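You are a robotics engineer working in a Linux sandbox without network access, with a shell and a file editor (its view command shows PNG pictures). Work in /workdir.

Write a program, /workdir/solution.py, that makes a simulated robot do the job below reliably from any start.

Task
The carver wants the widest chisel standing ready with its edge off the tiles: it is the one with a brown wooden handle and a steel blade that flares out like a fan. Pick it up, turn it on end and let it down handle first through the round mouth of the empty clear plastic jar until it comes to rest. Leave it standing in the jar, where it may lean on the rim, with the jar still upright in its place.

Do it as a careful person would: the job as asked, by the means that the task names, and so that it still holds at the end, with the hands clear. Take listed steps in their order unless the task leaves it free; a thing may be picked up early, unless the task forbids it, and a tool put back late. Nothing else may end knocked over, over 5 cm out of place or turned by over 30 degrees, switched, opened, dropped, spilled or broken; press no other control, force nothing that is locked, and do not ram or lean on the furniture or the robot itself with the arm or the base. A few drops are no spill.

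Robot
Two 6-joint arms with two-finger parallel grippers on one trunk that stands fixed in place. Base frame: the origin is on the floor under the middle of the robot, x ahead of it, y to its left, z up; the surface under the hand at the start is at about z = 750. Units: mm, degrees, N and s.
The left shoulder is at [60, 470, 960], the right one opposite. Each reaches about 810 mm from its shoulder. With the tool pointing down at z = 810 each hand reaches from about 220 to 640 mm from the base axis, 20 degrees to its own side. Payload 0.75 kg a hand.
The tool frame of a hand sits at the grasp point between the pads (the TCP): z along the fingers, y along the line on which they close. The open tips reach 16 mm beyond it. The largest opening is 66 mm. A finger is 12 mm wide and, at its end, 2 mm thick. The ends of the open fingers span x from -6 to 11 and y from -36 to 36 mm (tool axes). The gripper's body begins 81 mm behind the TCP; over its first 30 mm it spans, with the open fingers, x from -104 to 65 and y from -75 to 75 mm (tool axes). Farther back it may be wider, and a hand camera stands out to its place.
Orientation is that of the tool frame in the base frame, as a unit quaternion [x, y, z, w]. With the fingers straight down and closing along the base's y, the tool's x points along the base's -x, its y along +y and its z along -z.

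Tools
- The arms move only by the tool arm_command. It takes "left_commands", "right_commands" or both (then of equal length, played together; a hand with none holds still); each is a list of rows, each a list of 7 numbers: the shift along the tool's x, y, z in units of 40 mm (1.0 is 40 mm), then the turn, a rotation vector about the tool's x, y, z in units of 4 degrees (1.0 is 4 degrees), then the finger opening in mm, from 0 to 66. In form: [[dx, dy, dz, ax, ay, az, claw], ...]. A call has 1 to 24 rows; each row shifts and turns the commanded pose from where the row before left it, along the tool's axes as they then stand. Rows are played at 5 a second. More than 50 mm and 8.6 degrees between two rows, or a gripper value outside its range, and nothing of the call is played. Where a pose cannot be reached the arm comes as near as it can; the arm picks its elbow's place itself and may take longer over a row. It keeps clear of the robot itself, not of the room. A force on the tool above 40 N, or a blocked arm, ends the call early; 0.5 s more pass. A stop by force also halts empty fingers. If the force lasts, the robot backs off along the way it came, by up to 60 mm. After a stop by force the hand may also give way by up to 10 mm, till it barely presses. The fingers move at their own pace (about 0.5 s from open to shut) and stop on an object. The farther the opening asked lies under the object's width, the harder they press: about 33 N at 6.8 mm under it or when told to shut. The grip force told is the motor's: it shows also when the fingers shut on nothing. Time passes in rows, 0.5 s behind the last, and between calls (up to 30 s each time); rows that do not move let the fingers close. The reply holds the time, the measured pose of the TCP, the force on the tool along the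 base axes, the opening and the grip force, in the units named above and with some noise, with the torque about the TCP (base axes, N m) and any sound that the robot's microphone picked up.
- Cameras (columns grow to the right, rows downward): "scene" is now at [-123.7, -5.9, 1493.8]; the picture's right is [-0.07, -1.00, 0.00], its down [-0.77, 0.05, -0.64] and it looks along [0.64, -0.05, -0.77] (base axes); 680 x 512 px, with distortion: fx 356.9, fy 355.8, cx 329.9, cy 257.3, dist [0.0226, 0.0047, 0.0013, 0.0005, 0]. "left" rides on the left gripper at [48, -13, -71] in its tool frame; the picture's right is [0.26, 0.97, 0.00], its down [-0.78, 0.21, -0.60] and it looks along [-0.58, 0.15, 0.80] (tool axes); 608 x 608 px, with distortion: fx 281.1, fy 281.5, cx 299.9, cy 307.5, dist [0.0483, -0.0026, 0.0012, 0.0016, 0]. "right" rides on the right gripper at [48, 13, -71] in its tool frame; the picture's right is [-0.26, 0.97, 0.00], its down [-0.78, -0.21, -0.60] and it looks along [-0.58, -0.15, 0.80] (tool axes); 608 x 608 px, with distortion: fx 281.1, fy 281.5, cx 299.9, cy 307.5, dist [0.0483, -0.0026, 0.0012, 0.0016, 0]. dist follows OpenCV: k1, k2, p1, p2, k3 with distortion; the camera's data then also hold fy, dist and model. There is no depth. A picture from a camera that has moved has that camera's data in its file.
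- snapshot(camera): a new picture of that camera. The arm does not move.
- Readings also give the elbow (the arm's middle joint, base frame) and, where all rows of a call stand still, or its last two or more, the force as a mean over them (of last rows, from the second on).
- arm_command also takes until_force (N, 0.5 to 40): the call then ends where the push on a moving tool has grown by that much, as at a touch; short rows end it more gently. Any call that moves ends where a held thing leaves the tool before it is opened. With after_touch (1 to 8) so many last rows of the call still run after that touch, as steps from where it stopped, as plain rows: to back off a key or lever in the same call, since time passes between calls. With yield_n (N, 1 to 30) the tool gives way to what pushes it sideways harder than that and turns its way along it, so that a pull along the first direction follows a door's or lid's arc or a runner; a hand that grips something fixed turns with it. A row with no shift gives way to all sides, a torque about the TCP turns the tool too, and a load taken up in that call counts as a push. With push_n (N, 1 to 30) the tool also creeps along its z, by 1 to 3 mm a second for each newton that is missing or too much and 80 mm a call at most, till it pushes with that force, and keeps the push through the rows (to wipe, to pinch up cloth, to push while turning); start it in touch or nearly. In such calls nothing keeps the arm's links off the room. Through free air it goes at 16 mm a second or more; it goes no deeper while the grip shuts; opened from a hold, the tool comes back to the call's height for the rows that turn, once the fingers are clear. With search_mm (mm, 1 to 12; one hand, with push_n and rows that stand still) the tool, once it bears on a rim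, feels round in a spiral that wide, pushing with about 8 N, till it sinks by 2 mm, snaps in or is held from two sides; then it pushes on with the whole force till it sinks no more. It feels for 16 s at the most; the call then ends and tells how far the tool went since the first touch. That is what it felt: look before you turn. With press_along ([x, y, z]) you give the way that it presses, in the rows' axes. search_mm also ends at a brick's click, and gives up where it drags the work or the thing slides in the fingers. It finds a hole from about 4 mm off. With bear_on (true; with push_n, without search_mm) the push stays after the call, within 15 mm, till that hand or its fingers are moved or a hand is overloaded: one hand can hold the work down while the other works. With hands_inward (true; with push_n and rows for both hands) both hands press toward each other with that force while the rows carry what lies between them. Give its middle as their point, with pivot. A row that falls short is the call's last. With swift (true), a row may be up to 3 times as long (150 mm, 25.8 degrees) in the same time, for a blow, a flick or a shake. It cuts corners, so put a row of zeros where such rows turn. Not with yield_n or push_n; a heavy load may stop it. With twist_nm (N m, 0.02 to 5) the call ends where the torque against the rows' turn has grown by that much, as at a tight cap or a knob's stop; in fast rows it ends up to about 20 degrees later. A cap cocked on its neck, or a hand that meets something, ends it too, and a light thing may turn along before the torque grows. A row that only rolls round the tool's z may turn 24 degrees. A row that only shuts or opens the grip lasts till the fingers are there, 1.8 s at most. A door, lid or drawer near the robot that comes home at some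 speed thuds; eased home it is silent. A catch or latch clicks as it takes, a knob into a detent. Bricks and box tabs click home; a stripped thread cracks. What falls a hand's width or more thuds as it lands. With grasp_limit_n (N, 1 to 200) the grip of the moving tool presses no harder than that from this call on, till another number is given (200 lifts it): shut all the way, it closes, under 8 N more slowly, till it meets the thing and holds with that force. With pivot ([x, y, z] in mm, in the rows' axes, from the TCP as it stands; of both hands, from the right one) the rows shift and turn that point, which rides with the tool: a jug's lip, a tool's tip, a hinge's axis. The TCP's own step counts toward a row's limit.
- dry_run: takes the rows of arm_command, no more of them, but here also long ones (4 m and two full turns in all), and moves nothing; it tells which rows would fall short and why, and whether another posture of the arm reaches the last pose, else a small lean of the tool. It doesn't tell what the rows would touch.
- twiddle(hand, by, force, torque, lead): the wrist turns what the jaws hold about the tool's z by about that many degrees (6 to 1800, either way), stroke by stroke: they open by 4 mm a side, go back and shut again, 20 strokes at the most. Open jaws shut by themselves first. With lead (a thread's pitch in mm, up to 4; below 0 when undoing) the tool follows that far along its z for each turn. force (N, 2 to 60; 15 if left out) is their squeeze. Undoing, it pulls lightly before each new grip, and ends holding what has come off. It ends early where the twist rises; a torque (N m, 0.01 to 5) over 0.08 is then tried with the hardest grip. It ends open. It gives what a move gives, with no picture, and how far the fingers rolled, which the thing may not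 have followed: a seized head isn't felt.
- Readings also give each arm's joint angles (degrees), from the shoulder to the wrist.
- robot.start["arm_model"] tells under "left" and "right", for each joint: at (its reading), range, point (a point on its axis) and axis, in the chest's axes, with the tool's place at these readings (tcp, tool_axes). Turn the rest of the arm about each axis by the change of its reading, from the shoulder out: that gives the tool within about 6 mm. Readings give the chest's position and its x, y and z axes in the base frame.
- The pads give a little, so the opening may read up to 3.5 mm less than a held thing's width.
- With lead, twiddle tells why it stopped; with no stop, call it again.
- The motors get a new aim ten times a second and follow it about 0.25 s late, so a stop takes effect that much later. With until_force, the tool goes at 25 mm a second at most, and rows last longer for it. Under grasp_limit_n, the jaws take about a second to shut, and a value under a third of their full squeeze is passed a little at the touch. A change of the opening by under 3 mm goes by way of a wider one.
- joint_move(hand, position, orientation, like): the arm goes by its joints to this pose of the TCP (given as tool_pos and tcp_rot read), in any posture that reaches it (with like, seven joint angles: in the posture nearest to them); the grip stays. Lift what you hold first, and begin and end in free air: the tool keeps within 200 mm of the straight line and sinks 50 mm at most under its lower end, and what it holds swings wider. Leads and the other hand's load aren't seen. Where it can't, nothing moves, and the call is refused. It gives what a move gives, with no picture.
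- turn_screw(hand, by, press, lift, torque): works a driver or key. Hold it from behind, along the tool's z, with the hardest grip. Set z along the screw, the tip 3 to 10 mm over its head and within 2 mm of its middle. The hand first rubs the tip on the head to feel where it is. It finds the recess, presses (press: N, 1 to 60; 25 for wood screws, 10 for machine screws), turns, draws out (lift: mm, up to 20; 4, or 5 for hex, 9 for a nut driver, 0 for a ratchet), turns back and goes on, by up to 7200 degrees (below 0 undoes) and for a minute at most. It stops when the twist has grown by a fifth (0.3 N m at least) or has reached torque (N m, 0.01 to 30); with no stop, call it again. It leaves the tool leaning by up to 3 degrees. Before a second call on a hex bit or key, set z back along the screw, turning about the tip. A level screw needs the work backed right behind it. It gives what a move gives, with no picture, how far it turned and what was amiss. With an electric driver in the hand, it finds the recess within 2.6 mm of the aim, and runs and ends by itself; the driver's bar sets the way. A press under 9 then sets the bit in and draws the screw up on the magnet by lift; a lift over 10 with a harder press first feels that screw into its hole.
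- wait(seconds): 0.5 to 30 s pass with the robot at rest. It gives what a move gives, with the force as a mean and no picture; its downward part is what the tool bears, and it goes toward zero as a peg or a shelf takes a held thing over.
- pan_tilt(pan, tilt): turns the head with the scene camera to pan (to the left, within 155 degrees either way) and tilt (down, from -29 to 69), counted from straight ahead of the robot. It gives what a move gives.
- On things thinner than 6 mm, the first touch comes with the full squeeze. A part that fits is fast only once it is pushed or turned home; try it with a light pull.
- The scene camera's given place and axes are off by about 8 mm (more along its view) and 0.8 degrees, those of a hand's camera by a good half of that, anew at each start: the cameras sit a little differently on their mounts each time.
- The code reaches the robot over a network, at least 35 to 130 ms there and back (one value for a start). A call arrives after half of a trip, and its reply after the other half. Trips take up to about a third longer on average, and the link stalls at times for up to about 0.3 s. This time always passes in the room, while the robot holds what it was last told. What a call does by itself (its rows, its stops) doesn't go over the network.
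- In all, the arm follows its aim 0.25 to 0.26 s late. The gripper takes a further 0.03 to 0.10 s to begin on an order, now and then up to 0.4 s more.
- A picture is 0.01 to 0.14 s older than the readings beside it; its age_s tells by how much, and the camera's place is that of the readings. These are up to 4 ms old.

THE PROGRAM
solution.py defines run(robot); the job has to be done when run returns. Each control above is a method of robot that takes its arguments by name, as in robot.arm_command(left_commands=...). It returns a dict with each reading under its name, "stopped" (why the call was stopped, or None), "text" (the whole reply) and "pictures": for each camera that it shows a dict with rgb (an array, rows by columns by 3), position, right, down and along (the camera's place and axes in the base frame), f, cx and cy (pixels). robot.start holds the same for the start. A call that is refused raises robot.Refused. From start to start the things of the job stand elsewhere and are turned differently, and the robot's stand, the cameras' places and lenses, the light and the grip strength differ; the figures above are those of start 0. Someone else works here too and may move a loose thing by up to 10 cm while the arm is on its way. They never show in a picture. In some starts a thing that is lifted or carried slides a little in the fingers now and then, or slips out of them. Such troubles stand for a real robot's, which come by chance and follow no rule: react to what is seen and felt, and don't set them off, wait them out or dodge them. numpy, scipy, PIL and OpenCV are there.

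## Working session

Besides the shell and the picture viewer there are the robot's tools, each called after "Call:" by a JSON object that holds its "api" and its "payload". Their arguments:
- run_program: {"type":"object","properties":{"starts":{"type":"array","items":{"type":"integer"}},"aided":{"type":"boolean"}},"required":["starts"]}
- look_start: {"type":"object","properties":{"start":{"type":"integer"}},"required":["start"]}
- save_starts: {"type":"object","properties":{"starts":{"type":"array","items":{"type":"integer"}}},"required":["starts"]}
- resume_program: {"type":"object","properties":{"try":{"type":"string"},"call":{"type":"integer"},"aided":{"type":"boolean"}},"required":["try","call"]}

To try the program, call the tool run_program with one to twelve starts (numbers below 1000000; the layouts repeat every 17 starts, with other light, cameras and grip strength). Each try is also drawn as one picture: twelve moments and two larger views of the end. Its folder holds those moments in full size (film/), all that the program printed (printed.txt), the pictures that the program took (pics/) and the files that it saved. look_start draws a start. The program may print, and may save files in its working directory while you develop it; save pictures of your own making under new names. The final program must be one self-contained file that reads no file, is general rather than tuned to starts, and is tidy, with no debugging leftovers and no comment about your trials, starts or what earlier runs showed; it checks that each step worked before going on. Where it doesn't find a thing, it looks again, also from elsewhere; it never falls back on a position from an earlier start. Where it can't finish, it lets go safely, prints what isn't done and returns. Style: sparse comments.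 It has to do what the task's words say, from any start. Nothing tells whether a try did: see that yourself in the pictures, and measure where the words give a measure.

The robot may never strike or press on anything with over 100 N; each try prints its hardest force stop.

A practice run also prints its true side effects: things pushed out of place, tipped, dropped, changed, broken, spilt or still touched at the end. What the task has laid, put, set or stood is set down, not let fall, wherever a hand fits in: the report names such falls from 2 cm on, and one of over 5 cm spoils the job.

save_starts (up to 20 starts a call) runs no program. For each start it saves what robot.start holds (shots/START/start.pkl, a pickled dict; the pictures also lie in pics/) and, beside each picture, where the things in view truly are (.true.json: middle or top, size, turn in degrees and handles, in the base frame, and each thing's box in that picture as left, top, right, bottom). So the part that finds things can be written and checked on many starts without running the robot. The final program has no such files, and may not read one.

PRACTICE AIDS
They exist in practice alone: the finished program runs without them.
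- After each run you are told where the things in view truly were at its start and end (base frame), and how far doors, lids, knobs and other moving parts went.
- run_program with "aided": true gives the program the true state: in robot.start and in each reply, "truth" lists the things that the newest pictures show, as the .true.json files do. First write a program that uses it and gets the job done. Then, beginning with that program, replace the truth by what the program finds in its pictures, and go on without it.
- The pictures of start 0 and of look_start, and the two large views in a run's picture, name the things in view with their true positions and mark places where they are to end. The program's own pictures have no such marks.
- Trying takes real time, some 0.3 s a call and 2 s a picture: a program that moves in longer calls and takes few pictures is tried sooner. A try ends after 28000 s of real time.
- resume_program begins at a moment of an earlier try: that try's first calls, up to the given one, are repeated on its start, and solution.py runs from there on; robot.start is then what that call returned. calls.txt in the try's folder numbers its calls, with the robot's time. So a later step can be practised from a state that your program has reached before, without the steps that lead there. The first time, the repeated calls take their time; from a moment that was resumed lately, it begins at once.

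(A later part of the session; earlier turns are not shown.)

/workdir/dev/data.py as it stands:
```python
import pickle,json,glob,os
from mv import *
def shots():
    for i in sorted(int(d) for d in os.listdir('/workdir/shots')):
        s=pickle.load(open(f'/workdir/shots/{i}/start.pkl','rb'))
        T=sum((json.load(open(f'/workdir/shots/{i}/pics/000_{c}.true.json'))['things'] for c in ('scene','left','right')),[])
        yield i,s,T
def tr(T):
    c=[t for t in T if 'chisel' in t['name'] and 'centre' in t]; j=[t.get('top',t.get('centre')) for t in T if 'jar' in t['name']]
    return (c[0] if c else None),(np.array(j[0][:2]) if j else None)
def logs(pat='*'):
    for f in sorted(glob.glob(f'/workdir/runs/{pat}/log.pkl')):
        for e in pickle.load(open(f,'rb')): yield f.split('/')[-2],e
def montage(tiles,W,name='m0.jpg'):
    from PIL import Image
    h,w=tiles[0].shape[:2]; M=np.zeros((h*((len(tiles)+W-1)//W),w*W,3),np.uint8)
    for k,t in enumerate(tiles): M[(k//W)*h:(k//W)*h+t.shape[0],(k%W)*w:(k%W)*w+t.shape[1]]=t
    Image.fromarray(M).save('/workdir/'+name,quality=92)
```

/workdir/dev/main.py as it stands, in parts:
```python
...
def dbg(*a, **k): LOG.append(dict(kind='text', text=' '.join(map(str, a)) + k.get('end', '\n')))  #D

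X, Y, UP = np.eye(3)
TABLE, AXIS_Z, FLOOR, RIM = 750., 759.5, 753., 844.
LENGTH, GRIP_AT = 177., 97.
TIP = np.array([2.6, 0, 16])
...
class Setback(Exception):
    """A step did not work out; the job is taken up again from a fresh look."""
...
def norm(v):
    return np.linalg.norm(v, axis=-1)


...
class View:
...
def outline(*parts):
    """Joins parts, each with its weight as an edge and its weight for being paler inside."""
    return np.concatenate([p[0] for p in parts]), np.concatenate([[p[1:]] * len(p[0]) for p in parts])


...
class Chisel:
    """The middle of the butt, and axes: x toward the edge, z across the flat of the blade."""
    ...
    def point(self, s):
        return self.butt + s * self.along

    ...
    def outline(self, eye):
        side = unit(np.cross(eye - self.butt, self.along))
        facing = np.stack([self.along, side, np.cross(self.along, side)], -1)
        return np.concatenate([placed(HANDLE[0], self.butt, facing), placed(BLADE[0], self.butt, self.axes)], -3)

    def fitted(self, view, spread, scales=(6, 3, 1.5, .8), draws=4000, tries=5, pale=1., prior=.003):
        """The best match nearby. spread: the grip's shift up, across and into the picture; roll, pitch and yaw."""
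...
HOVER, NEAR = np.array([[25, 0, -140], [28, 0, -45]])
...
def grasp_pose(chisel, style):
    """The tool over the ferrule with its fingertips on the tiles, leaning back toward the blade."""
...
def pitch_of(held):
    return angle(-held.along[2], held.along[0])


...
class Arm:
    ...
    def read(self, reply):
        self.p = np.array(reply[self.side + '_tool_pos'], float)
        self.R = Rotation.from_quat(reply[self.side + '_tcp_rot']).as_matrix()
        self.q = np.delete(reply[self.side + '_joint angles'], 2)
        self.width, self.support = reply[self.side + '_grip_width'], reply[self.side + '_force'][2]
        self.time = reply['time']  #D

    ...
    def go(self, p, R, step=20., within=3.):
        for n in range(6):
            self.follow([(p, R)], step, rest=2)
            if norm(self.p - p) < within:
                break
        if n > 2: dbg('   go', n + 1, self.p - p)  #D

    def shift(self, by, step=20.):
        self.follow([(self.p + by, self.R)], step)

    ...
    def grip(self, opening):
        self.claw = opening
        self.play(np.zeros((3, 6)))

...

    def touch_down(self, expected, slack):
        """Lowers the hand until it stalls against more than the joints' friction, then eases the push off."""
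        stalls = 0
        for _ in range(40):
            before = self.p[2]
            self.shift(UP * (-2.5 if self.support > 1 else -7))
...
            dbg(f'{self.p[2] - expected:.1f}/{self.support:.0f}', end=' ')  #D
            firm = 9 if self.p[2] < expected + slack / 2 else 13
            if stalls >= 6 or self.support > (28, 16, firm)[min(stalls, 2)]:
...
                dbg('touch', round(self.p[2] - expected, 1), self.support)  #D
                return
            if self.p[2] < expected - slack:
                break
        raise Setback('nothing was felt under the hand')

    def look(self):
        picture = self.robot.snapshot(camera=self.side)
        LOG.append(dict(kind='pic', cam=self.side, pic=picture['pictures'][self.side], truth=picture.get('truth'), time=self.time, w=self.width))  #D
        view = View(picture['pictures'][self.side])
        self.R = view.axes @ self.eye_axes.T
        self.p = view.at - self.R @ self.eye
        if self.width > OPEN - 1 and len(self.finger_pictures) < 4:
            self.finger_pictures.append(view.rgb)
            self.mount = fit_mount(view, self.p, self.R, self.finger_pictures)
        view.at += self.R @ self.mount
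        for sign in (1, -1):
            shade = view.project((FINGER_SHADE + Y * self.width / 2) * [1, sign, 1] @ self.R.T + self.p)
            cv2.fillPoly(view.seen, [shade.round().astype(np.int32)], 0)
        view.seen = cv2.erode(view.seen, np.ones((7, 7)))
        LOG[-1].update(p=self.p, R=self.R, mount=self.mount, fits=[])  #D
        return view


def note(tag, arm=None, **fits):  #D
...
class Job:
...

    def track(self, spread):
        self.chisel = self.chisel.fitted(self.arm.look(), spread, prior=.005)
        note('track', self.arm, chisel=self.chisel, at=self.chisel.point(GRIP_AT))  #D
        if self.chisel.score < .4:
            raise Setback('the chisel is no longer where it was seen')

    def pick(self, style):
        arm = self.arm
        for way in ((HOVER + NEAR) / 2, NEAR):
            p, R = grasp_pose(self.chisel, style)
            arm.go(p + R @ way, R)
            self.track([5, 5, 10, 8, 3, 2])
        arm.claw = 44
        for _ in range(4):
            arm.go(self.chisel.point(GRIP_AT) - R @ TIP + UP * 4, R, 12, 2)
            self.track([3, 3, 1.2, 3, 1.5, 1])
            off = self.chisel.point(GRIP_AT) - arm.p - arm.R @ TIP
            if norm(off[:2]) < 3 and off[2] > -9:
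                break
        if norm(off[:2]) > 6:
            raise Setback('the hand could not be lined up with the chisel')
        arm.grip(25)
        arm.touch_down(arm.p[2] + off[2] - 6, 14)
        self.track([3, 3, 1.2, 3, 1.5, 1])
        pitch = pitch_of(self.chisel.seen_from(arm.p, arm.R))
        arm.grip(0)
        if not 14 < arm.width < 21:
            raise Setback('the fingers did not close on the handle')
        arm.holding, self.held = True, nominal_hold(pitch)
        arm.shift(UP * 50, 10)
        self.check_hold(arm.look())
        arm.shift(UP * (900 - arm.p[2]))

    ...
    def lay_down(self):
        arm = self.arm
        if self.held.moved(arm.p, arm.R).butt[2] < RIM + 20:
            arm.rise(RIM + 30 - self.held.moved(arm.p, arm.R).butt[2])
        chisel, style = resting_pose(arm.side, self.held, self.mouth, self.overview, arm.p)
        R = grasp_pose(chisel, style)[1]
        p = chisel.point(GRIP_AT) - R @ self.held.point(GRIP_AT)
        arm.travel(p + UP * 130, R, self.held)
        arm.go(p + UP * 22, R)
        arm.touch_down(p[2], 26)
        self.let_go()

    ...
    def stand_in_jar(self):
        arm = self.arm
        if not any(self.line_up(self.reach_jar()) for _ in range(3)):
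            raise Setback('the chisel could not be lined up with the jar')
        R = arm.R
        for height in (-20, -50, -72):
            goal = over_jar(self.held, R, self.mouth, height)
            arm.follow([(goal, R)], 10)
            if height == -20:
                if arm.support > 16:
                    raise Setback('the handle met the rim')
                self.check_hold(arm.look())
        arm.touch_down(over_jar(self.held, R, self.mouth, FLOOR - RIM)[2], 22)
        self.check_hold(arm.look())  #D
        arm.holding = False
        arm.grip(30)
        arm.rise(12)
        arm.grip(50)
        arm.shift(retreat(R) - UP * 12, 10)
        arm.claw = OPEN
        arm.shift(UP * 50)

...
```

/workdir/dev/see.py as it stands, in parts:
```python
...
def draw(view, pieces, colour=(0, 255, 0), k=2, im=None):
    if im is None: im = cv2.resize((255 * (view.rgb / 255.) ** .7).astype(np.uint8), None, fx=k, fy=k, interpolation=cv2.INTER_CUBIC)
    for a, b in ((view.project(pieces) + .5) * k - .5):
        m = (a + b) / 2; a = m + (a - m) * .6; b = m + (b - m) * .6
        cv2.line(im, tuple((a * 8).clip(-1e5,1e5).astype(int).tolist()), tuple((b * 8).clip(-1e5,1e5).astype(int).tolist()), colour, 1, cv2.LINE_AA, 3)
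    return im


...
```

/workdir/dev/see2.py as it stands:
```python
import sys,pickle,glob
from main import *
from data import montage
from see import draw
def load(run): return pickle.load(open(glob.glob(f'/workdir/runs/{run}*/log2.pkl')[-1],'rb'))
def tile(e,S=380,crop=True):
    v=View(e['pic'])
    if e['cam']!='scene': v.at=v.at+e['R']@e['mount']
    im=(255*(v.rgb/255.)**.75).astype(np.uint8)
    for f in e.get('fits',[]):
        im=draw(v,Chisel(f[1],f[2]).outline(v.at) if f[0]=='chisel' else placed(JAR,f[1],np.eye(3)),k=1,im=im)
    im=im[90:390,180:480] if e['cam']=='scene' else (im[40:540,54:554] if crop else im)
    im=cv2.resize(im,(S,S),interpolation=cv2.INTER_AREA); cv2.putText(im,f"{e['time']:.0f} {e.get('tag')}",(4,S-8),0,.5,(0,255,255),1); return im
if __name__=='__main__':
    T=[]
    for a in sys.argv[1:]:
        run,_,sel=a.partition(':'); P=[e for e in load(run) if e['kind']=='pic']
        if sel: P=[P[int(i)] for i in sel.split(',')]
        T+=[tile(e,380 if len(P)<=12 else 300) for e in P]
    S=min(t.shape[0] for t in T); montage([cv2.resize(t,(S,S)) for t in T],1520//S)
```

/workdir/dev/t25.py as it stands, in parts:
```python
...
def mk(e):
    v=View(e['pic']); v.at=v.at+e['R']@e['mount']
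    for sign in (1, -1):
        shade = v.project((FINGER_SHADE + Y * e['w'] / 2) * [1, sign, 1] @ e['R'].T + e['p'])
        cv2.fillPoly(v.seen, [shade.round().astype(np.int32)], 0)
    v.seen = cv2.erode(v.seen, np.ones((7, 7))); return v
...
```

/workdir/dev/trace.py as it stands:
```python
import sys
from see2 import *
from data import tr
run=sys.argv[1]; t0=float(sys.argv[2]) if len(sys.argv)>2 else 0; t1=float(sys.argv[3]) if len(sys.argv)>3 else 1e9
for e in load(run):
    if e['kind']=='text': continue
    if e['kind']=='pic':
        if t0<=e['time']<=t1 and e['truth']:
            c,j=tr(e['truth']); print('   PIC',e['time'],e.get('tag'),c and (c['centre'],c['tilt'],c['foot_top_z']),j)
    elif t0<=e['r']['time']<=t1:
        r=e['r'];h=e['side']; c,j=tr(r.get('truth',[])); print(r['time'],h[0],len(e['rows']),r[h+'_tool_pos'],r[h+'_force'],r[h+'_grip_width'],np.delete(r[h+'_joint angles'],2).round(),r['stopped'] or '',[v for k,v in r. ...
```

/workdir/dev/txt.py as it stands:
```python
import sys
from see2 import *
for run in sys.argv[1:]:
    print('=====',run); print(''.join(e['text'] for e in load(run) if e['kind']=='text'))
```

View /workdir/runs/013_start301/film.png

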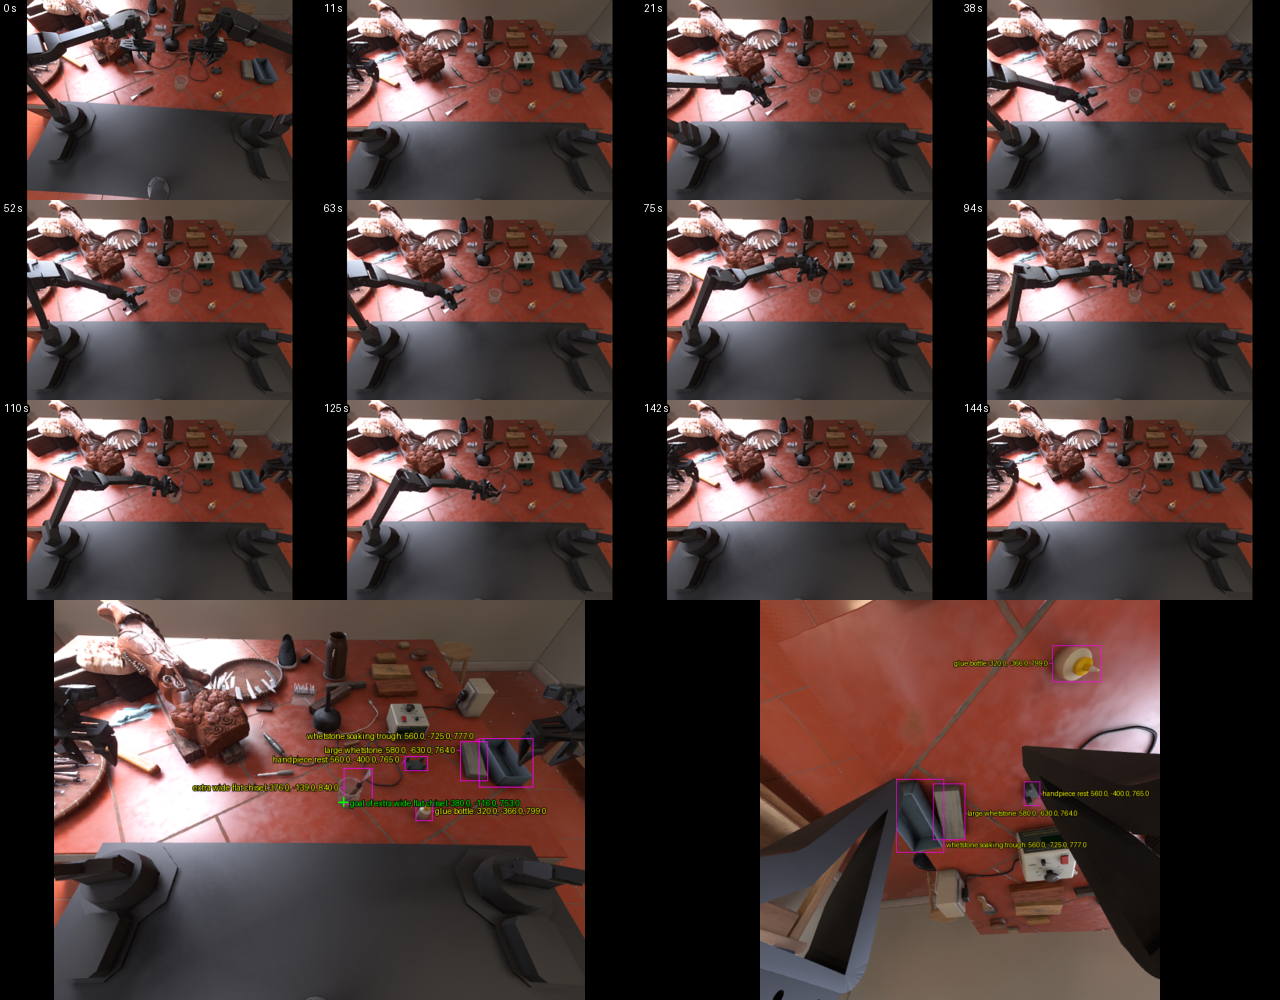

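```bash
cd /workdir/dev; for r in 305 306 308 310; do python txt.py 013_start$r | grep -E "====|hold|touch"; done; cat > t31.py <<'E'
from see2 import *
T=[]
for run in sys.argv[1:]:
    P=[e for e in load(run) if e['kind']=='pic' and e['cam']!='scene' and e['w']<21]
    for e in P[:6]:
        v=View(e['pic']); v.at=v.at+e['R']@e['mount']; im=(255*(v.rgb/255.)**.75).astype(np.uint8)
        f=e['fits'][0]; im=draw(v,Chisel(f[1],f[2]).outline(v.at),k=1,im=im)
        x0=230 if e['cam']=='left' else 130
        im=im[:380,x0:x0+250].copy(); cv2.putText(im,f"{run[-3:]} {e['time']:.0f}",(4,370),0,.5,(0,255,255),1); T.append(im)
    T+=[0*im]*(6-len(P[:6]))
montage(T,6)
E
python t31.py 013_start305 013_start306 013_start308 013_start310
```

```text
===== 013_start305
7.2/5 5.0/6 1.1/6 -0.2/7 0.0/10 -0.1/14 touch -0.1 6.3
[66] hold held s=0.50 grip=[-1.4  0.3 -4.9] pitch=27 skew=0.8 near=0.5 far=0.53 w=16.9
[82] hold held s=0.38 grip=[-1.5  0.1 -4.5] pitch=29 skew=0.4 near=0.38 far=0.39 w=16.9
[93] hold held s=0.40 grip=[-3.4 -0.6 -5.5] pitch=29 skew=0.2 near=0.4 far=0.43 w=16.9
[102] hold held s=0.39 grip=[-4.  -0.8 -5.3] pitch=29 skew=0.4 near=0.39 far=0.41 w=16.9
[109] hold held s=0.40 grip=[-4.5 -0.7 -5.5] pitch=29 skew=0.2 near=0.4 far=0.43 w=16.9
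16.7/5 14.3/4 14.1/7 14.2/6 14.0/9 14.0/11 14.0/11 13.9/12 touch 13.8 4.5
[124] hold held s=0.39 grip=[-4.5 -0.6 -5.2] pitch=29 skew=0.4 near=0.39 far=0.41 w=16.9
===== 013_start306
8.6/-2 7.5/3 6.6/4 4.5/6 1.6/6 -0.2/6 -0.2/11 -0.3/17 touch -0.3 8.2
[71] hold held s=0.55 grip=[-7.3 -0.3 -4.3] pitch=27 skew=0.7 near=0.45 far=0.55 w=16.6
[84] hold held s=0.50 grip=[-7.4 -0.4 -4.8] pitch=27 skew=0.4 near=0.5 far=0.52 w=16.6
[94] hold held s=0.52 grip=[-11.7   0.   -0.6] pitch=26 skew=0.4 near=0.44 far=0.52 w=16.6
[105] hold held s=0.49 grip=[-11.8   0.   -0.9] pitch=26 skew=0.5 near=0.49 far=0.5 w=16.6
[113] hold held s=0.51 grip=[-11.8  -0.1  -1. ] pitch=27 skew=0.5 near=0.51 far=0.51 w=16.6
16.1/5 13.7/5 11.7/5 8.3/5 4.6/4 4.2/6 4.0/7 4.0/9 4.0/10 touch 3.9 1.6
[128] hold held s=0.44 grip=[-11.9  -0.1  -1. ] pitch=25 skew=0.8 near=0.44 far=0.45 w=16.6
===== 013_start308
5.4/5 3.5/6 2.1/8 2.1/9 2.0/14 touch 1.8 6.4
[60] hold held s=0.53 grip=[-2.1 -0.  -5.1] pitch=21 skew=-0.7 near=0.53 far=0.58 w=16.9
[73] hold held s=0.43 grip=[-5.3 -0.2 -2. ] pitch=26 skew=-0.7 near=0.34 far=0.43 w=16.7
[86] hold held s=0.41 grip=[-6.8  0.3 -2.5] pitch=26 skew=-1.1 near=0.41 far=0.45 w=16.7
[95] hold held s=0.40 grip=[-7.   0.3 -2.4] pitch=26 skew=-1.1 near=0.4 far=0.42 w=16.7
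[102] hold held s=0.37 grip=[-7.2  0.2 -2.4] pitch=27 skew=-1.1 near=0.37 far=0.42 w=16.7
15.1/4 12.6/4 10.7/4 9.7/5 9.6/6 9.6/8 9.3/8 9.3/10 touch 9.2 3.4
[116] hold held s=0.35 grip=[-7.8  0.2 -2. ] pitch=26 skew=-1.3 near=0.35 far=0.39 w=16.7
===== 013_start310
9.5/6 7.6/6 5.1/6 3.2/5 0.7/6 -0.1/10 -0.1/14 touch -0.1 5.5
[67] hold held s=0.54 grip=[-0.4 -0.4 -6. ] pitch=14 skew=-0.9 near=0.54 far=0.58 w=16.4
[81] hold held s=0.53 grip=[-4.2 -0.6 -3.4] pitch=15 skew=-0.6 near=0.46 far=0.53 w=16.4
[92] hold held s=0.53 grip=[-4.5 -0.7 -3.1] pitch=15 skew=-0.7 near=0.53 far=0.55 w=16.4
[102] hold held s=0.53 grip=[-4.8 -0.8 -2.7] pitch=15 skew=-0.7 near=0.53 far=0.54 w=16.4
[110] hold held s=0.52 grip=[-5.  -0.8 -2.5] pitch=15 skew=-0.8 near=0.52 far=0.55 w=16.4
14.9/6 12.0/6 9.7/6 7.8/6 5.8/7 5.5/9 5.1/14 touch 5.3 4.3
[123] hold held s=0.46 grip=[-4.  -0.9 -2.1] pitch=16 skew=0.5 near=0.46 far=0.48 w=16.4
```

View /workdir/m0.jpg

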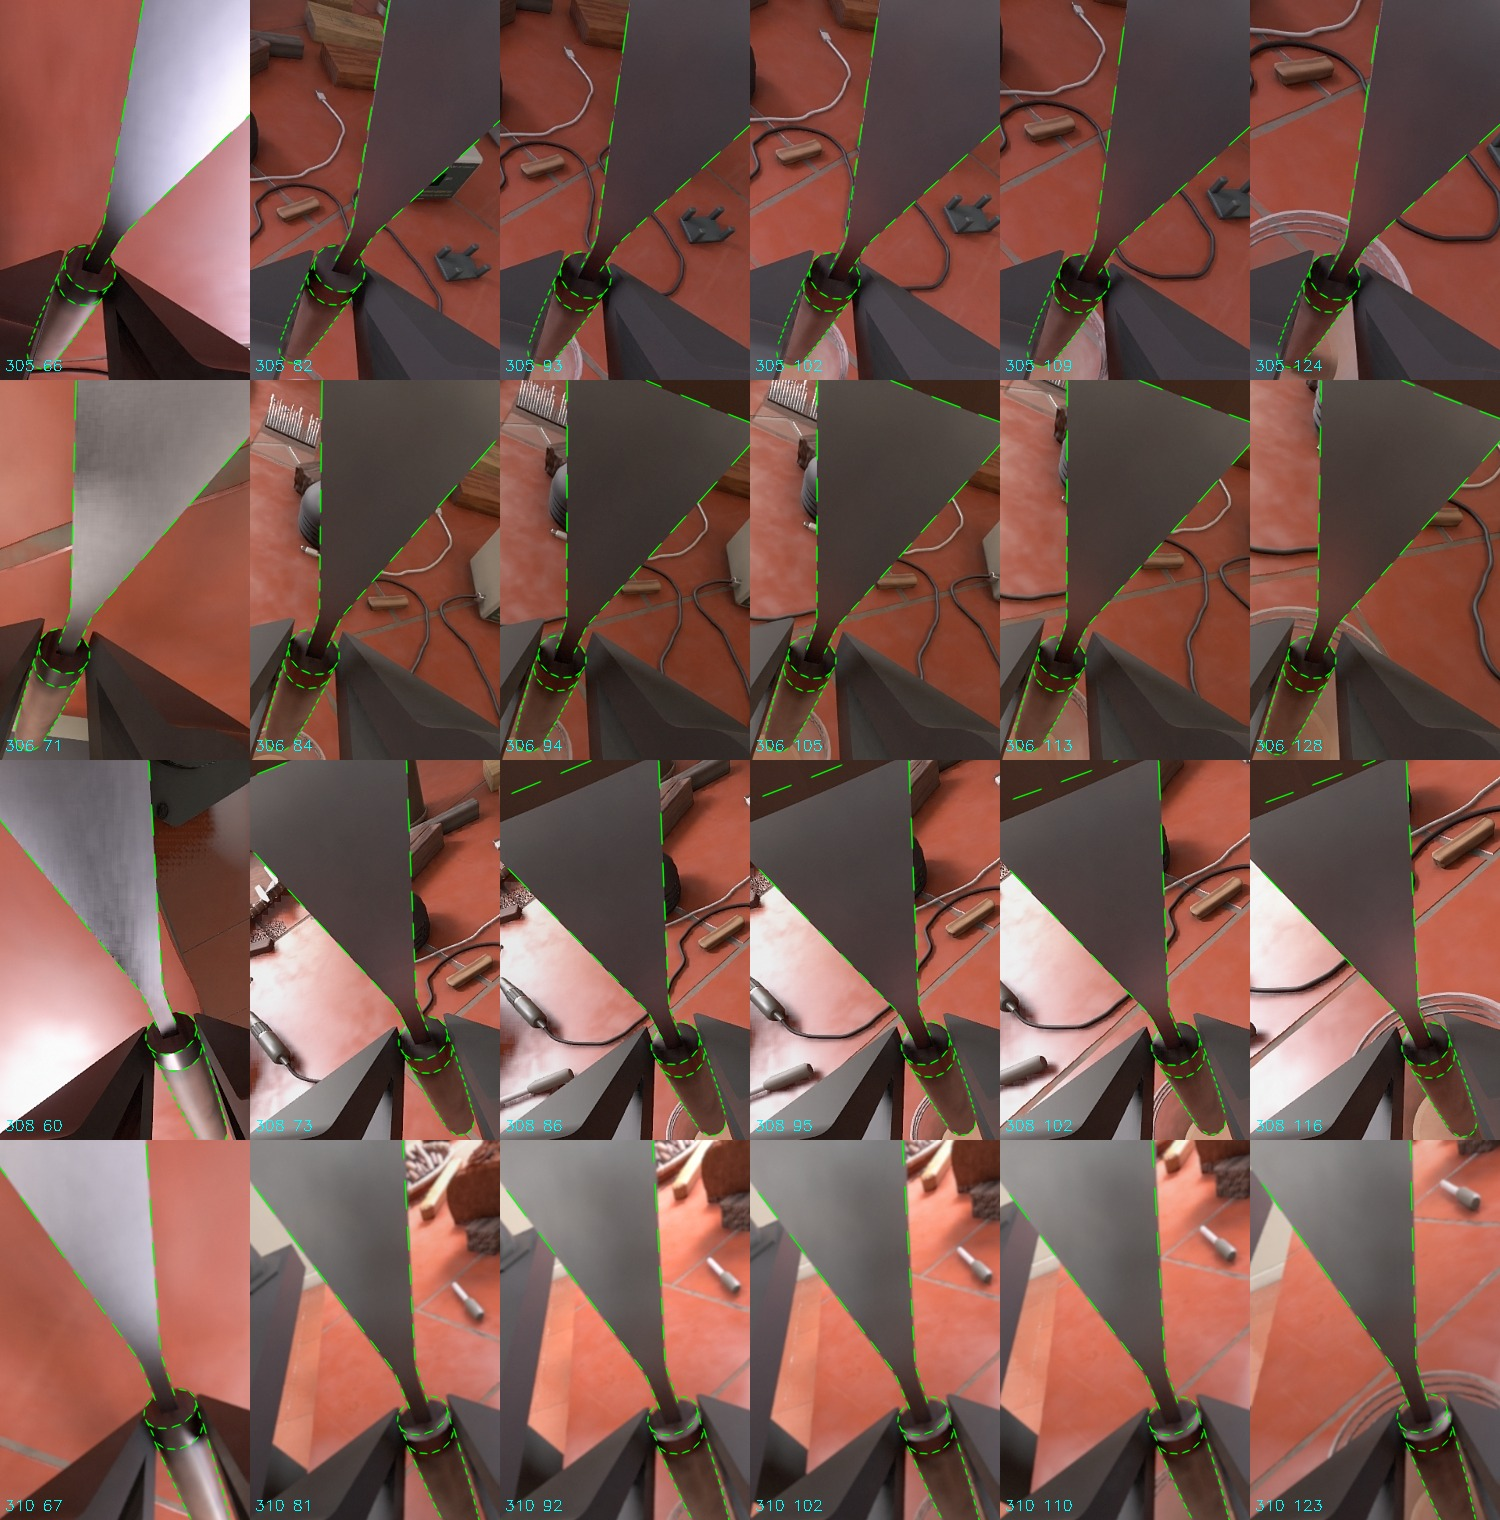

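```bash
cd /workdir/dev; python txt.py 012_start204 013_start306 | grep -E "====|track|touch|hover" ; python trace.py 012_start204 48 70;  cat > t32.py <<'E'
from see2 import *
T=[]
for run in sys.argv[1:]:
    A=[e for e in load(run) if e['kind']=='pic' and e['cam']!='scene']; i=[k for k,e in enumerate(A) if e['w']<21][0]
    for e in A[i-2:i+1]:
        v=View(e['pic']); v.at=v.at+e['R']@e['mount']; im=(255*(v.rgb/255.)**.75).astype(np.uint8)
        f=e['fits'][0]; im=draw(v,Chisel(f[1],f[2]).outline(v.at),k=2,im=im)
        x0=200 if e['cam']=='left' else 130
        im=im[300:800,2*x0:2*x0+500].copy(); cv2.putText(im,f"{run[-3:]} {e['time']:.0f}",(4,490),0,.5,(0,255,255),1); T.append(im)
montage(T,3)
E
python t32.py 012_start204 013_start306
```

```text
===== 012_start204
[25] hover chisel s=0.97 grip=[-30.1 -19.5 152.3] pitch=27 skew=-3.2 like=1.59 mount=[ 5.4 -1.9 -4.8]
[36] track chisel s=1.12 grip=[-28.1   0.3  87. ] pitch=27 skew=0.2 at=[364.9 257.6 762.3]
[42] track chisel s=1.12 grip=[-29.5  -0.2  40.5] pitch=27 skew=0.3 at=[364.7 255.9 762. ]
[51] track chisel s=0.91 grip=[ 4.2 -1.7  3.3] pitch=28 skew=0.1 at=[364.8 254.8 761.1]
10.1/-2 8.6/3 7.6/4 4.4/6 0.5/5 -0.4/8 -0.5/14 touch -0.5 4.4
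[60] track chisel s=0.98 grip=[-7.  -2.2 -3.5] pitch=26 skew=0.1 at=[364.2 254.5 761.3]
14.7/6 14.3/9 14.0/10 13.9/12 13.8/12 13.8/14 touch 13.7 5.7
===== 013_start306
[27] hover chisel s=1.07 grip=[-28.1  -5.3 152.5] pitch=27 skew=-0.9 like=1.7 mount=[-0.8  2.4 -1.3]
[41] track chisel s=1.12 grip=[-29.1   3.2  86. ] pitch=28 skew=0.2 at=[366.8 259.5 761.7]
[49] track chisel s=1.11 grip=[-32.7   1.1  38.5] pitch=28 skew=0.1 at=[367.1 257.9 761.3]
[55] track chisel s=0.86 grip=[1.4 0.9 3.1] pitch=28 skew=0.0 at=[367.  256.7 760.5]
8.6/-2 7.5/3 6.6/4 4.5/6 1.6/6 -0.2/6 -0.2/11 -0.3/17 touch -0.3 8.2
[66] track chisel s=0.90 grip=[-7.5 -1.6 -3.3] pitch=26 skew=0.1 at=[366.9 256.7 760.8]
16.1/5 13.7/5 11.7/5 8.3/5 4.6/4 4.2/6 4.0/7 4.0/9 4.0/10 touch 3.9 1.6
48.5 l 3 [366.8, 255.1, 777.7] [16.0, -8.4, -8.9] 44.0 [  30.   40.   91.   11.   76. -163.]  
49.7 l 3 [368.1, 254.2, 781.6] [13.8, -8.0, -7.3] 44.0 [  30.   40.   91.   11.   76. -163.]  
50.9 l 3 [369.3, 254.4, 781.1] [11.8, -7.9, -7.1] 44.0 [  29.   40.   91.   11.   76. -163.]  
   PIC 50.9 track ([356.0, 253.0, 759.0], 0, [749.0, 769.0]) [380. -18.]
54.1 l 3 [369.6, 255.0, 781.8] [6.8, -5.4, -6.4] 25.3 [  29.   40.   91.   11.   76. -163.]  
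54.8 l 1 [371.6, 254.8, 781.0] [2.6, -3.4, -1.8] 25.3 [  29.   40.   91.   11.   76. -163.]  
55.6 l 1 [374.4, 253.2, 779.5] [0.3, 0.1, 3.2] 25.3 [  29.   40.   91.   11.   75. -164.]  
56.3 l 1 [375.5, 252.6, 778.5] [-0.2, 0.3, 4.5] 25.3 [  29.   40.   91.   11.   74. -164.]  
57.1 l 1 [375.5, 252.5, 775.3] [-0.9, 0.2, 5.6] 25.3 [  29.   40.   91.   11.   74. -164.]  
57.8 l 1 [374.7, 253.2, 771.4] [-5.9, 3.3, 5.1] 25.3 [  29.   40.   91.   11.   74. -164.]  
58.6 l 1 [374.9, 252.8, 770.5] [-4.0, 2.1, 8.1] 25.4 [  29.   41.   91.   11.   73. -164.]  
59.3 l 1 [374.9, 252.7, 770.4] [-0.9, 3.1, 14.5] 25.1 [  29.   41.   91.   11.   73. -164.]  
60.0 l 1 [374.9, 252.8, 770.4] [-1.4, -0.4, 4.4] 25.1 [  29.   41.   91.   11.   73. -164.]  
   PIC 60.0 track ([356.0, 253.0, 759.0], 0, [749.0, 769.0]) [380. -18.]
63.2 l 3 [374.9, 253.3, 770.3] [2.8, -2.1, 1.8] 16.9 [  29.   41.   91.   11.   73. -164.]  
65.0 l 6 [368.8, 256.3, 805.0] [-1.6, 0.6, -10.8] 16.9 [  29.   37.   91.   11.   79. -163.]  
   PIC 65.0 hold ([349.0, 255.0, 795.0], 4, [781.0, 808.0]) [380. -18.]
```

View /workdir/m0.jpg

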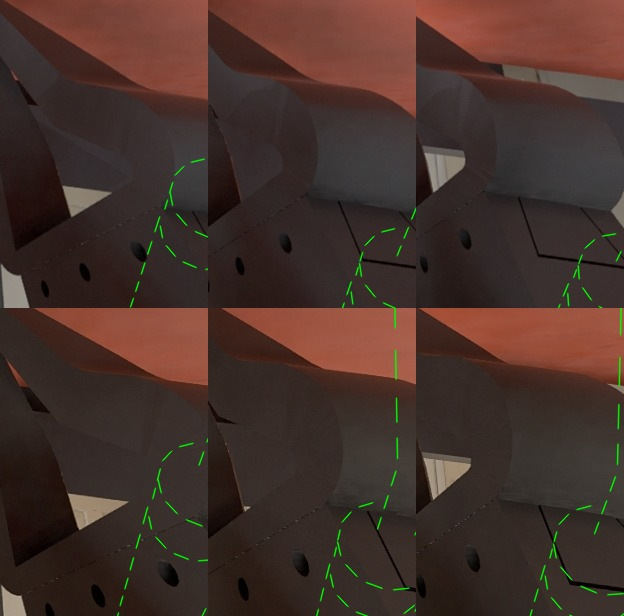

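```bash
cd /workdir/dev; python - <<'E'
s=open('main.py').read()
def rep(a,b,n=1):
    global s
    assert s.count(a)==n,(a,s.count(a))
    s=s.replace(a,b)
a=s.index("    def touch_down("); b=s.index("    def look(self)")
s=s[:a]+'''    def touch_down(self, goal, slack):
        """Lowers the hand toward the goal until it stalls against more than its own friction, then eases off."""
        stalls = 0
        for _ in range(40):
            before = self.p[2]
            aside = np.clip((goal - self.p)[:2] / 2, -2.5, 2.5) * (stalls == 0)
            self.shift(np.r_[aside, -2.5 if self.support > 1 else -7])
            height = self.p[2] - goal[2]
            stalls = stalls + 1 if before - self.p[2] < .8 and self.support > 3 else 0
            dbg(f'{height:.1f}/{self.support:.0f}', end=' ')  #D
            if stalls >= 6 or self.support > (28, 16, 9 if height < slack / 2 else 13)[min(stalls, 2)]:
                self.shift(UP * min(2.5 * stalls + 1, 10))
                dbg('touch', round(height, 1), self.support, (self.p - goal)[:2])  #D
                return
            if height < -slack:
                break
        raise Setback('nothing was felt under the hand')

'''+s[b:]
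rep("arm.touch_down(p[2], 26)","arm.touch_down(p, 26)")
rep("FLOOR - RIM)[2], 22)","FLOOR - RIM), 22)")
a=s.index("    def track(self"); b=s.index("        pitch = pitch_of(self.chisel.seen_from")
s=s[:a]+'''    def track(self, spread=(3, 3, 1.2, 3, 1.5, 1)):
        """Finds the lying chisel anew; returns the way from the fingertips to the place where they grip it."""
        self.chisel = self.chisel.fitted(self.arm.look(), spread, prior=.005)
        note('track', self.arm, chisel=self.chisel, at=self.chisel.point(GRIP_AT))  #D
        if self.chisel.score < .4:
            raise Setback('the chisel is no longer where it was seen')
        return self.chisel.point(GRIP_AT) - self.arm.p - self.arm.R @ TIP

    def pick(self, style):
        arm = self.arm
        for way in ((HOVER + NEAR) / 2, NEAR):
            p, R = grasp_pose(self.chisel, style)
            arm.go(p + R @ way, R)
            self.track([5, 5, 10, 8, 3, 2])
        arm.claw = 44
        for _ in range(4):
            arm.go(self.chisel.point(GRIP_AT) - R @ TIP + UP * 4, R, 12, 2)
            off = self.track()
            if norm(off[:2]) < 3 and off[2] > -9:
                break
        if norm(off[:2]) > 6:
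            raise Setback('the hand could not be lined up with the chisel')
        arm.grip(25)
        for _ in range(3):
            arm.touch_down(arm.p + off - UP * 6, 14)
            off = self.track()
            if abs(off @ self.chisel.along) < 3.5 and off[2] > 0:
                break
            arm.shift(np.r_[off[:2], 0])
            off = self.chisel.point(GRIP_AT) - arm.p - arm.R @ TIP
'''+s[b:]
open('main.py','w').write(s)
E
sed -n '/^class Job/,$p' main.py
```

```text
class Job:
    def __init__(self, robot):
        self.robot, self.arms = robot, {side: Arm(robot, side) for side in SIDES}
        self.arm = self.overview = self.chisel = self.mouth = self.held = None
        self.failed, self.near_jar = [], False

    def scene(self):
        picture = self.robot.snapshot(camera='scene')
        LOG.append(dict(kind='pic', cam='scene', pic=picture['pictures']['scene'], truth=picture.get('truth'), time=max(a.time for a in self.arms.values()), fits=[]))  #D
        return View(picture['pictures']['scene'])

    def views(self):
        """Pictures of the bench: from the head, then from either hand."""
        for arm in self.arms.values():
            arm.park()
        self.robot.pan_tilt(pan=0, tilt=55)
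        yield self.scene()
        for side, y in (('left', 300), ('left', 80), ('right', -200)):
            for x, pitch in ((330, 198), (380, 172)):
                self.arms[side].travel(np.array([x, y, 1030.]), about_y(pitch))
                yield self.arms[side].look()
            if y < 100:
                self.arms[side].park()

    def survey(self):
        chisel, jar = (None, 0), (None, 0)
        for n, view in enumerate(self.views()):
            if n == 0:
                self.overview = view
            if chisel[1] < 1.15:
                chisel = max(chisel, find_chisel(view), key=lambda f: f[1])
            if jar[1] < .55:
                jar = max(jar, find_jar(view), key=lambda f: f[1])
            note('survey', chisel=chisel[0], like=chisel[1], mouth=jar[0], js=jar[1])  #D
            if chisel[1] >= 1.15 and jar[1] >= .55:
                break
        if jar[1] < .45:
            raise Setback('the jar was not found')
        self.chisel, self.mouth = chisel[0], jar[0]
        return chisel[1]

    def take_arm(self, side):
        self.arm = self.arms[side]
        next(other for other in self.arms.values() if other is not self.arm).park()
        return self.arm

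    def hover(self):
        """Brings a hand over the chisel, planning anew if a close look finds it elsewhere."""
        for _ in range(4):
            side, style, direct = plan(self.chisel, self.mouth, self.failed)
            arm = self.take_arm(side)
            p, R = grasp_pose(self.chisel, style)
            arm.travel(hover_place(p, R), R)
            found, like = find_chisel(arm.look(), self.chisel)
            note('hover', arm, chisel=found, like=like, mount=arm.mount)  #D
            if like < 1:
                raise Setback('the chisel is no longer where it was seen')
            before, self.chisel = self.chisel, found
            if norm(found.point(GRIP_AT) - before.point(GRIP_AT)) < 45 and found.along @ before.along > .98:
                return style, direct
        raise Setback('the chisel keeps turning up elsewhere')

    def track(self, spread=(3, 3, 1.2, 3, 1.5, 1)):
        """Finds the lying chisel anew; returns the way from the fingertips to the place where they grip it."""
        self.chisel = self.chisel.fitted(self.arm.look(), spread, prior=.005)
        note('track', self.arm, chisel=self.chisel, at=self.chisel.point(GRIP_AT))  #D
        if self.chisel.score < .4:
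            raise Setback('the chisel is no longer where it was seen')
        return self.chisel.point(GRIP_AT) - self.arm.p - self.arm.R @ TIP

    def pick(self, style):
        arm = self.arm
        for way in ((HOVER + NEAR) / 2, NEAR):
            p, R = grasp_pose(self.chisel, style)
            arm.go(p + R @ way, R)
            self.track([5, 5, 10, 8, 3, 2])
        arm.claw = 44
        for _ in range(4):
            arm.go(self.chisel.point(GRIP_AT) - R @ TIP + UP * 4, R, 12, 2)
            off = self.track()
            if norm(off[:2]) < 3 and off[2] > -9:
                break
        if norm(off[:2]) > 6:
            raise Setback('the hand could not be lined up with the chisel')
        arm.grip(25)
        for _ in range(3):
            arm.touch_down(arm.p + off - UP * 6, 14)
            off = self.track()
            if abs(off @ self.chisel.along) < 3.5 and off[2] > 0:
                break
            arm.shift(np.r_[off[:2], 0])
            off = self.chisel.point(GRIP_AT) - arm.p - arm.R @ TIP
        pitch = pitch_of(self.chisel.seen_from(arm.p, arm.R))
        arm.grip(0)
        if not 14 < arm.width < 21:
            raise Setback('the fingers did not close on the handle')
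        arm.holding, self.held = True, nominal_hold(pitch)
        arm.shift(UP * 50, 10)
        self.check_hold(arm.look())
        arm.shift(UP * (900 - arm.p[2]))

    def check_hold(self, view):
        """Follows the chisel in the fingers; a slide is believed only if it explains the picture clearly better."""
        arm = self.arm
        before = self.held.moved(arm.p, arm.R)
        near = before.fitted(view, [1, 1, .5, 4, 1.5, .7], tries=3, pale=.4, prior=.005)
        far = before.fitted(view, [3, 1.2, 2, 15, 12, 1.5], (8, 4, 2, .8), tries=8, pale=.4, prior=.005)
        self.held = (far if far.score > near.score + .06 else near).seen_from(arm.p, arm.R)
        note('hold', arm, held=self.held.moved(arm.p, arm.R), near=near.score, far=far.score, w=arm.width)  #D

    def lay_down(self):
        arm = self.arm
        if self.held.moved(arm.p, arm.R).butt[2] < RIM + 20:
            arm.rise(RIM + 30 - self.held.moved(arm.p, arm.R).butt[2])
        chisel, style = resting_pose(arm.side, self.held, self.mouth, self.overview, arm.p)
        R = grasp_pose(chisel, style)[1]
        p = chisel.point(GRIP_AT) - R @ self.held.point(GRIP_AT)
        arm.travel(p + UP * 130, R, self.held)
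        arm.go(p + UP * 22, R)
        arm.touch_down(p, 26)
        self.let_go()

    def let_go(self):
        arm = self.arm
        arm.holding = False
        arm.grip(max(arm.claw, 36))
        if arm.p[2] < 900:
            arm.rise(min(900 - arm.p[2], 40))
            arm.shift(UP * max(900 - arm.p[2], 0))
        arm.grip(OPEN)

    def reach_jar(self):
        """Turns the chisel on end and finds the jar's mouth from above; returns the heading of the hand."""
        arm = self.arm
        for _ in range(4):
            cost, heading = best_placing(placings(arm.side, self.held, self.mouth), arm.q)
            dbg('placing', round(min(cost, 999)), heading)  #D
            if heading is None or pitch_of(self.held) < 0:
                raise Setback('the hand cannot bring the chisel into the jar as it holds it')
            R = upright_turn(self.held, heading)
            arm.travel(look_place(arm.side, self.held, R, self.mouth), R, self.held)
            view = arm.look()
            self.check_hold(view)
            mouth, score = fit_jar(view, np.r_[self.mouth[:2], RIM], [18, 18, 7], tries=7)
            note('look', mouth=mouth, js=score, was=self.mouth)  #D
            if score > .42:
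                self.mouth = mouth
                return heading
            self.mouth = self.find_jar_again()
        raise Setback('the jar was not found under the hand')

    def find_jar_again(self):
        arm = self.arm
        mouth, score = find_jar(self.scene())
        note('again', mouth=mouth, js=score)  #D
        if score < .55:
            arm.travel(np.array([330, -400 * SIDES[arm.side], 960.]), about_y(170), self.held)
            mouth, score = find_jar(self.scene())
            note('again', mouth=mouth, js=score)  #D
        if score < .5:
            raise Setback('the jar was not found')
        return mouth

    def line_up(self, heading):
        """Centres the butt just over the mouth; False if the jar is no longer seen there."""
        arm = self.arm
        for height in (40, 18, 18, 18):
            R = upright_turn(self.held, heading)
            arm.go(over_jar(self.held, R, self.mouth, height), R)
            view = arm.look()
            self.check_hold(view)
            self.mouth, score = fit_jar(view, self.mouth, [5, 5, 3])
            off = norm((over_jar(self.held, arm.R, self.mouth, 0) - arm.p)[:2])
            note('line', mouth=self.mouth, js=score, off=off)  #D
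            if score < .25:
                return False
            if height < 20 and off < 6:
                break
        return off < 10

    def stand_in_jar(self):
        arm = self.arm
        if not any(self.line_up(self.reach_jar()) for _ in range(3)):
            raise Setback('the chisel could not be lined up with the jar')
        R = arm.R
        for height in (-20, -50, -72):
            goal = over_jar(self.held, R, self.mouth, height)
            arm.follow([(goal, R)], 10)
            if height == -20:
                if arm.support > 16:
                    raise Setback('the handle met the rim')
                self.check_hold(arm.look())
        arm.touch_down(over_jar(self.held, R, self.mouth, FLOOR - RIM), 22)
        self.check_hold(arm.look())  #D
        arm.holding = False
        arm.grip(30)
        arm.rise(12)
        arm.grip(50)
        arm.shift(retreat(R) - UP * 12, 10)
        arm.claw = OPEN
        arm.shift(UP * 50)

    def sees_it_standing(self):
        """Looks into the jar from where the hand is, and then from a little higher and aside."""
        arm = self.arm
        for way in (0 * UP, UP * 35 + arm.R[:, 1] * 25 * SIDES[arm.side]):
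            arm.shift(way)
            view = arm.look()
            mouth, score = fit_jar(view, np.r_[self.mouth[:2], RIM], [14, 14, 7], tries=5)
            chisel = fit_standing(view, mouth)
            note('stands', mouth=mouth, js=score, chisel=chisel, tilt=np.degrees(np.arccos(chisel.along[2])))  #D
            if score > .5 and chisel.score > .33:
                return True
        return False

    def visit_jar(self):
        held = nominal_hold(PITCHES[0])
        options = [(*best_placing(placings(side, held, self.mouth), arm.q), side) for side, arm in self.arms.items()]
        _, heading, side = min(options, key=lambda o: o[0])
        if heading is None:
            raise Setback('the jar is out of reach')
        self.take_arm(side)
        R = upright_turn(held, heading)
        self.arm.travel(over_jar(held, R, self.mouth, FLOOR - RIM) + retreat(R) + UP * 55, R)

    def attempt(self):
        """True once the chisel is seen standing in the jar."""
        lies = self.survey()
        if lies < 1.15 and self.near_jar:
            self.visit_jar()
            if self.sees_it_standing():
                return True
        if lies < .9:
            raise Setback('the chisel was not found')
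        self.mind_chisel(False)
        style, direct = self.hover()
        self.failed.append((self.arm.side, style))
        self.pick(style)
        self.failed.pop()
        if not direct:
            self.lay_down()
            return False
        try:
            self.stand_in_jar()
        finally:
            self.mind_chisel(not self.arm.holding)
        return self.sees_it_standing()

    def mind_chisel(self, may_stand):
        """While the chisel may be standing in the jar, the arms travel higher."""
        self.near_jar = may_stand
        for arm in self.arms.values():
            arm.tallest = FLOOR + LENGTH if may_stand else RIM

    def recover(self):
        for _ in range(3):
            try:
                if self.arm:
                    self.lay_down() if self.arm.holding else self.let_go()
                return
            except Setback as setback:
                print('Setback:', setback)
                dbg('SETBACK in recover', setback)  #D


def run(robot):
    try: return run_(robot)  #D
    finally: __import__('pickle').dump(LOG, open('log2.pkl', 'wb'))  #D
def run_(robot):  #D
    job = Job(robot)
    for _ in range(8):
        try:
            if job.attempt():
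                print('The chisel stands in the jar.')
                with contextlib.suppress(Setback):
                    job.arm.park()
                job.scene(); note('end')  #D
                return
        except Setback as setback:
            print('Setback:', setback)
            dbg('SETBACK', setback)  #D
            job.recover()
    print('Not done: the chisel is not standing in the jar.')
```

```bash
cd /workdir/dev; cat > t33.py <<'E'
from see2 import *
import data,glob
L={}
for i,s,T in data.shots():
    if i>16: break
    c,j=data.tr(T); L[i]=(np.array(c['centre'][:2]),c['yaw'],j)
for pat in sys.argv[1:]:
 for f in sorted(glob.glob(f'/workdir/runs/{pat}*/log2.pkl')):
    run=f.split('/')[-2]; l=L[int(run.split('start')[1])%17]; P=[e for e in load(run) if e['kind']=='pic']
    c=[Chisel(*e['fits'][0][1:]) for e in P if e.get('tag')=='track'][-1]; m=[f[1] for e in P if e.get('tag')=='line' for f in e['fits'] if f[0]=='jar']
    print(run[-3:],(c.point(88.5)[:2]-l[0]).round(),m and (m[-1][:2]-l[2]).round(),end=' | ')
E
python t33.py 011 012 013; grep -n -i -E "slid|slip|moved|someone" /workdir/runs/01*/calls.txt | head; head -c 1500 /workdir/runs/013_start306/calls.txt
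```

```text
209 [-0. -3.] [] | 214 [ 1. -0.] [8. 8.] | 216 [ 5. 11.] [6. 3.] | 218 [3. 6.] [-1. -2.] | 204 [-0.  3.] [ 6. -0.] | 206 [-2.  0.] [2. 4.] | 207 [5. 9.] [-5.  3.] | 211 [5. 9.] [3. 3.] | 212 [ 4. -3.] [10. -4.] | 213 [ 4. -1.] [6. 1.] | 215 [2. 2.] [-4. -1.] | 226 [1. 3.] [ 9. 21.] | 301 [ 4. 13.] [5. 3.] | 302 [ 4. -3.] [-12.  -7.] | 303 [ 2. 10.] [-3. -0.] | 304 [ 1. -4.] [-4. -1.] | 305 [7. 9.] [ 9. 16.] | 306 [3. 5.] [7. 4.] | 307 [-1. -0.] [-3. -9.] | 308 [-2.  0.] [4. 5.] | 309 [-4.  4.] [10. -1.] | 310 [-3.  9.] [-6. -3.] | 1 3.0 s arm_command
2 4.2 s arm_command
3 8.7 s arm_command
4 9.9 s arm_command
5 11.1 s pan_tilt
6 11.1 s snapshot
7 23.8 s arm_command
8 26.2 s arm_command
9 27.3 s arm_command
10 27.4 s snapshot
11 38.7 s arm_command
12 39.9 s arm_command
13 41.0 s arm_command
14 41.1 s snapshot
15 45.8 s arm_command
16 47.0 s arm_command
17 48.1 s arm_command
18 49.3 s arm_command
19 49.3 s snapshot
20 54.2 s arm_command
21 55.4 s arm_command
22 55.4 s snapshot
23 58.9 s arm_command
24 59.7 s arm_command
25 60.4 s arm_command
26 61.2 s arm_command
27 61.9 s arm_command
28 62.7 s arm_command
29 63.4 s arm_command
30 64.2 s arm_command
31 64.9 s arm_command
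32 65.7 s arm_command
33 65.7 s snapshot
34 69.3 s arm_command
35 71.1 s arm_command
36 71.1 s snapshot
37 77.5 s arm_command
38 82.3 s arm_command
39 83.7 s arm_command
40 83.7 s snapshot
41 93.2 s arm_command
42 94.3 s arm_command
43 94.4 s snapshot
44 103.6 s arm_command
45 104.8 s arm_command
46 104.8 s snapshot
47 113.1 s arm_command
48 113.2 s snapshot
49 119.7 s arm_command
50 120.7 s arm_command
51 121.4 s arm_command
52 122.2 s arm_command
53 122.9 s arm_command
54 123.7 s arm_command
55 124.4 s arm_command
56 125.2 s arm_command
57 125.9 s arm_command
58 126.7 s arm_command
59 127.5 s arm_command
60 128.2 s arm_command
61 128.3 s snapshot
62 133.9 s arm_command
63 134.6 s arm_command
64 136.0 s arm_command
65 138.1 s arm_command
66 139.3 s arm_command
67 140.0 s arm_command
68 140.1 s snapshot
69 150.2 s arm_command
70 154.1 s 
```

```bash
cd /workdir/dev; cat > t34.py <<'E'
# what does track() return when the chisel has been moved?
from t25 import *
import main,glob,sys
from multiprocessing import Pool
cv2.setNumThreads(1)
def one(run):
    rng=np.random.default_rng(int(run[-3:])); out=[]; n=0; prev=None
    txt=''.join(e['text'] for e in load(run) if e['kind']=='text'); import re
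    sc=[float(x) for x in re.findall(r'(?:hover|track) chisel s=(\S+)',txt)]
    P=[e for e in load(run) if e['kind']=='pic' and e.get('tag') in('hover','track')]
    for k,e in enumerate(P):
        n=0 if e['tag']=='hover' else n+1
        if n==0 or n>4: continue
        c=Chisel(*e['fits'][0][1:]); v=mk(e); sp=[5,5,10,8,3,2] if n<3 else [3,3,1.2,3,1.5,1]
        d=c.along*rng.choice([-1,1])*rng.uniform(15,70)+c.axes[:,1]*rng.normal()*6; d[2]=0
        f=Chisel(c.butt+d,c.axes).fitted(v,sp,prior=.005)
        out.append((n,round(d@c.along),round(norm(f.point(97)-c.point(97))),round(f.score/sc[k-1],2),round(sc[k]/sc[k-1],2)))
    return out
if __name__=='__main__':
    runs=[f.split('/')[-2] for f in sorted(glob.glob('/workdir/runs/01[23]_*/log2.pkl'))]
    R=sum(Pool(2).map(one,runs),[])
    for n in (1,2,3,4):
        print(n,'true ratio min',sorted(r[4] for r in R if r[0]==n)[:3],'wrong',sorted([(r[3],r[1],r[2]) for r in R if r[0]==n and r[2]>6])[::-1][:7], 'found',sum(r[0]==n and r[2]<=6 for r in R))
E
time python t34.py
```

```text
1 true ratio min [0.87, 0.89, 0.93] wrong [(np.float64(0.75), -36, 14), (np.float64(0.55), -42, 74), (np.float64(0.48), -38, 41), (np.float64(0.44), -54, 52), (np.float64(0.41), -66, 75), (np.float64(0.41), -68, 83), (np.float64(0.35), -53, 75)] found 13
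2 true ratio min [0.49, 0.92, 0.96] wrong [(np.float64(0.59), -47, 57), (np.float64(0.55), -49, 44), (np.float64(0.45), -69, 85), (np.float64(0.39), -50, 67), (np.float64(0.37), -62, 40), (np.float64(0.33), -66, 80), (np.float64(0.26), -70, 96)] found 13
3 true ratio min [0.68, 0.7, 0.73] wrong [(np.float64(0.59), -20, 15), (np.float64(0.5), 18, 11), (np.float64(0.43), -61, 59), (np.float64(0.36), -28, 29), (np.float64(0.35), -54, 52), (np.float64(0.32), -64, 62), (np.float64(0.3), 24, 18)] found 0
4 true ratio min [0.76, 0.86, 0.9] wrong [(np.float64(0.67), 16, 8), (np.float64(0.53), -29, 25), (np.float64(0.5), -30, 30), (np.float64(0.49), 20, 12), (np.float64(0.48), -50, 49), (np.float64(0.45), -26, 25), (np.float64(0.44), -38, 40)] found 1
real	2m18.362s
user	3m53.148s
sys	0m11.471s
```

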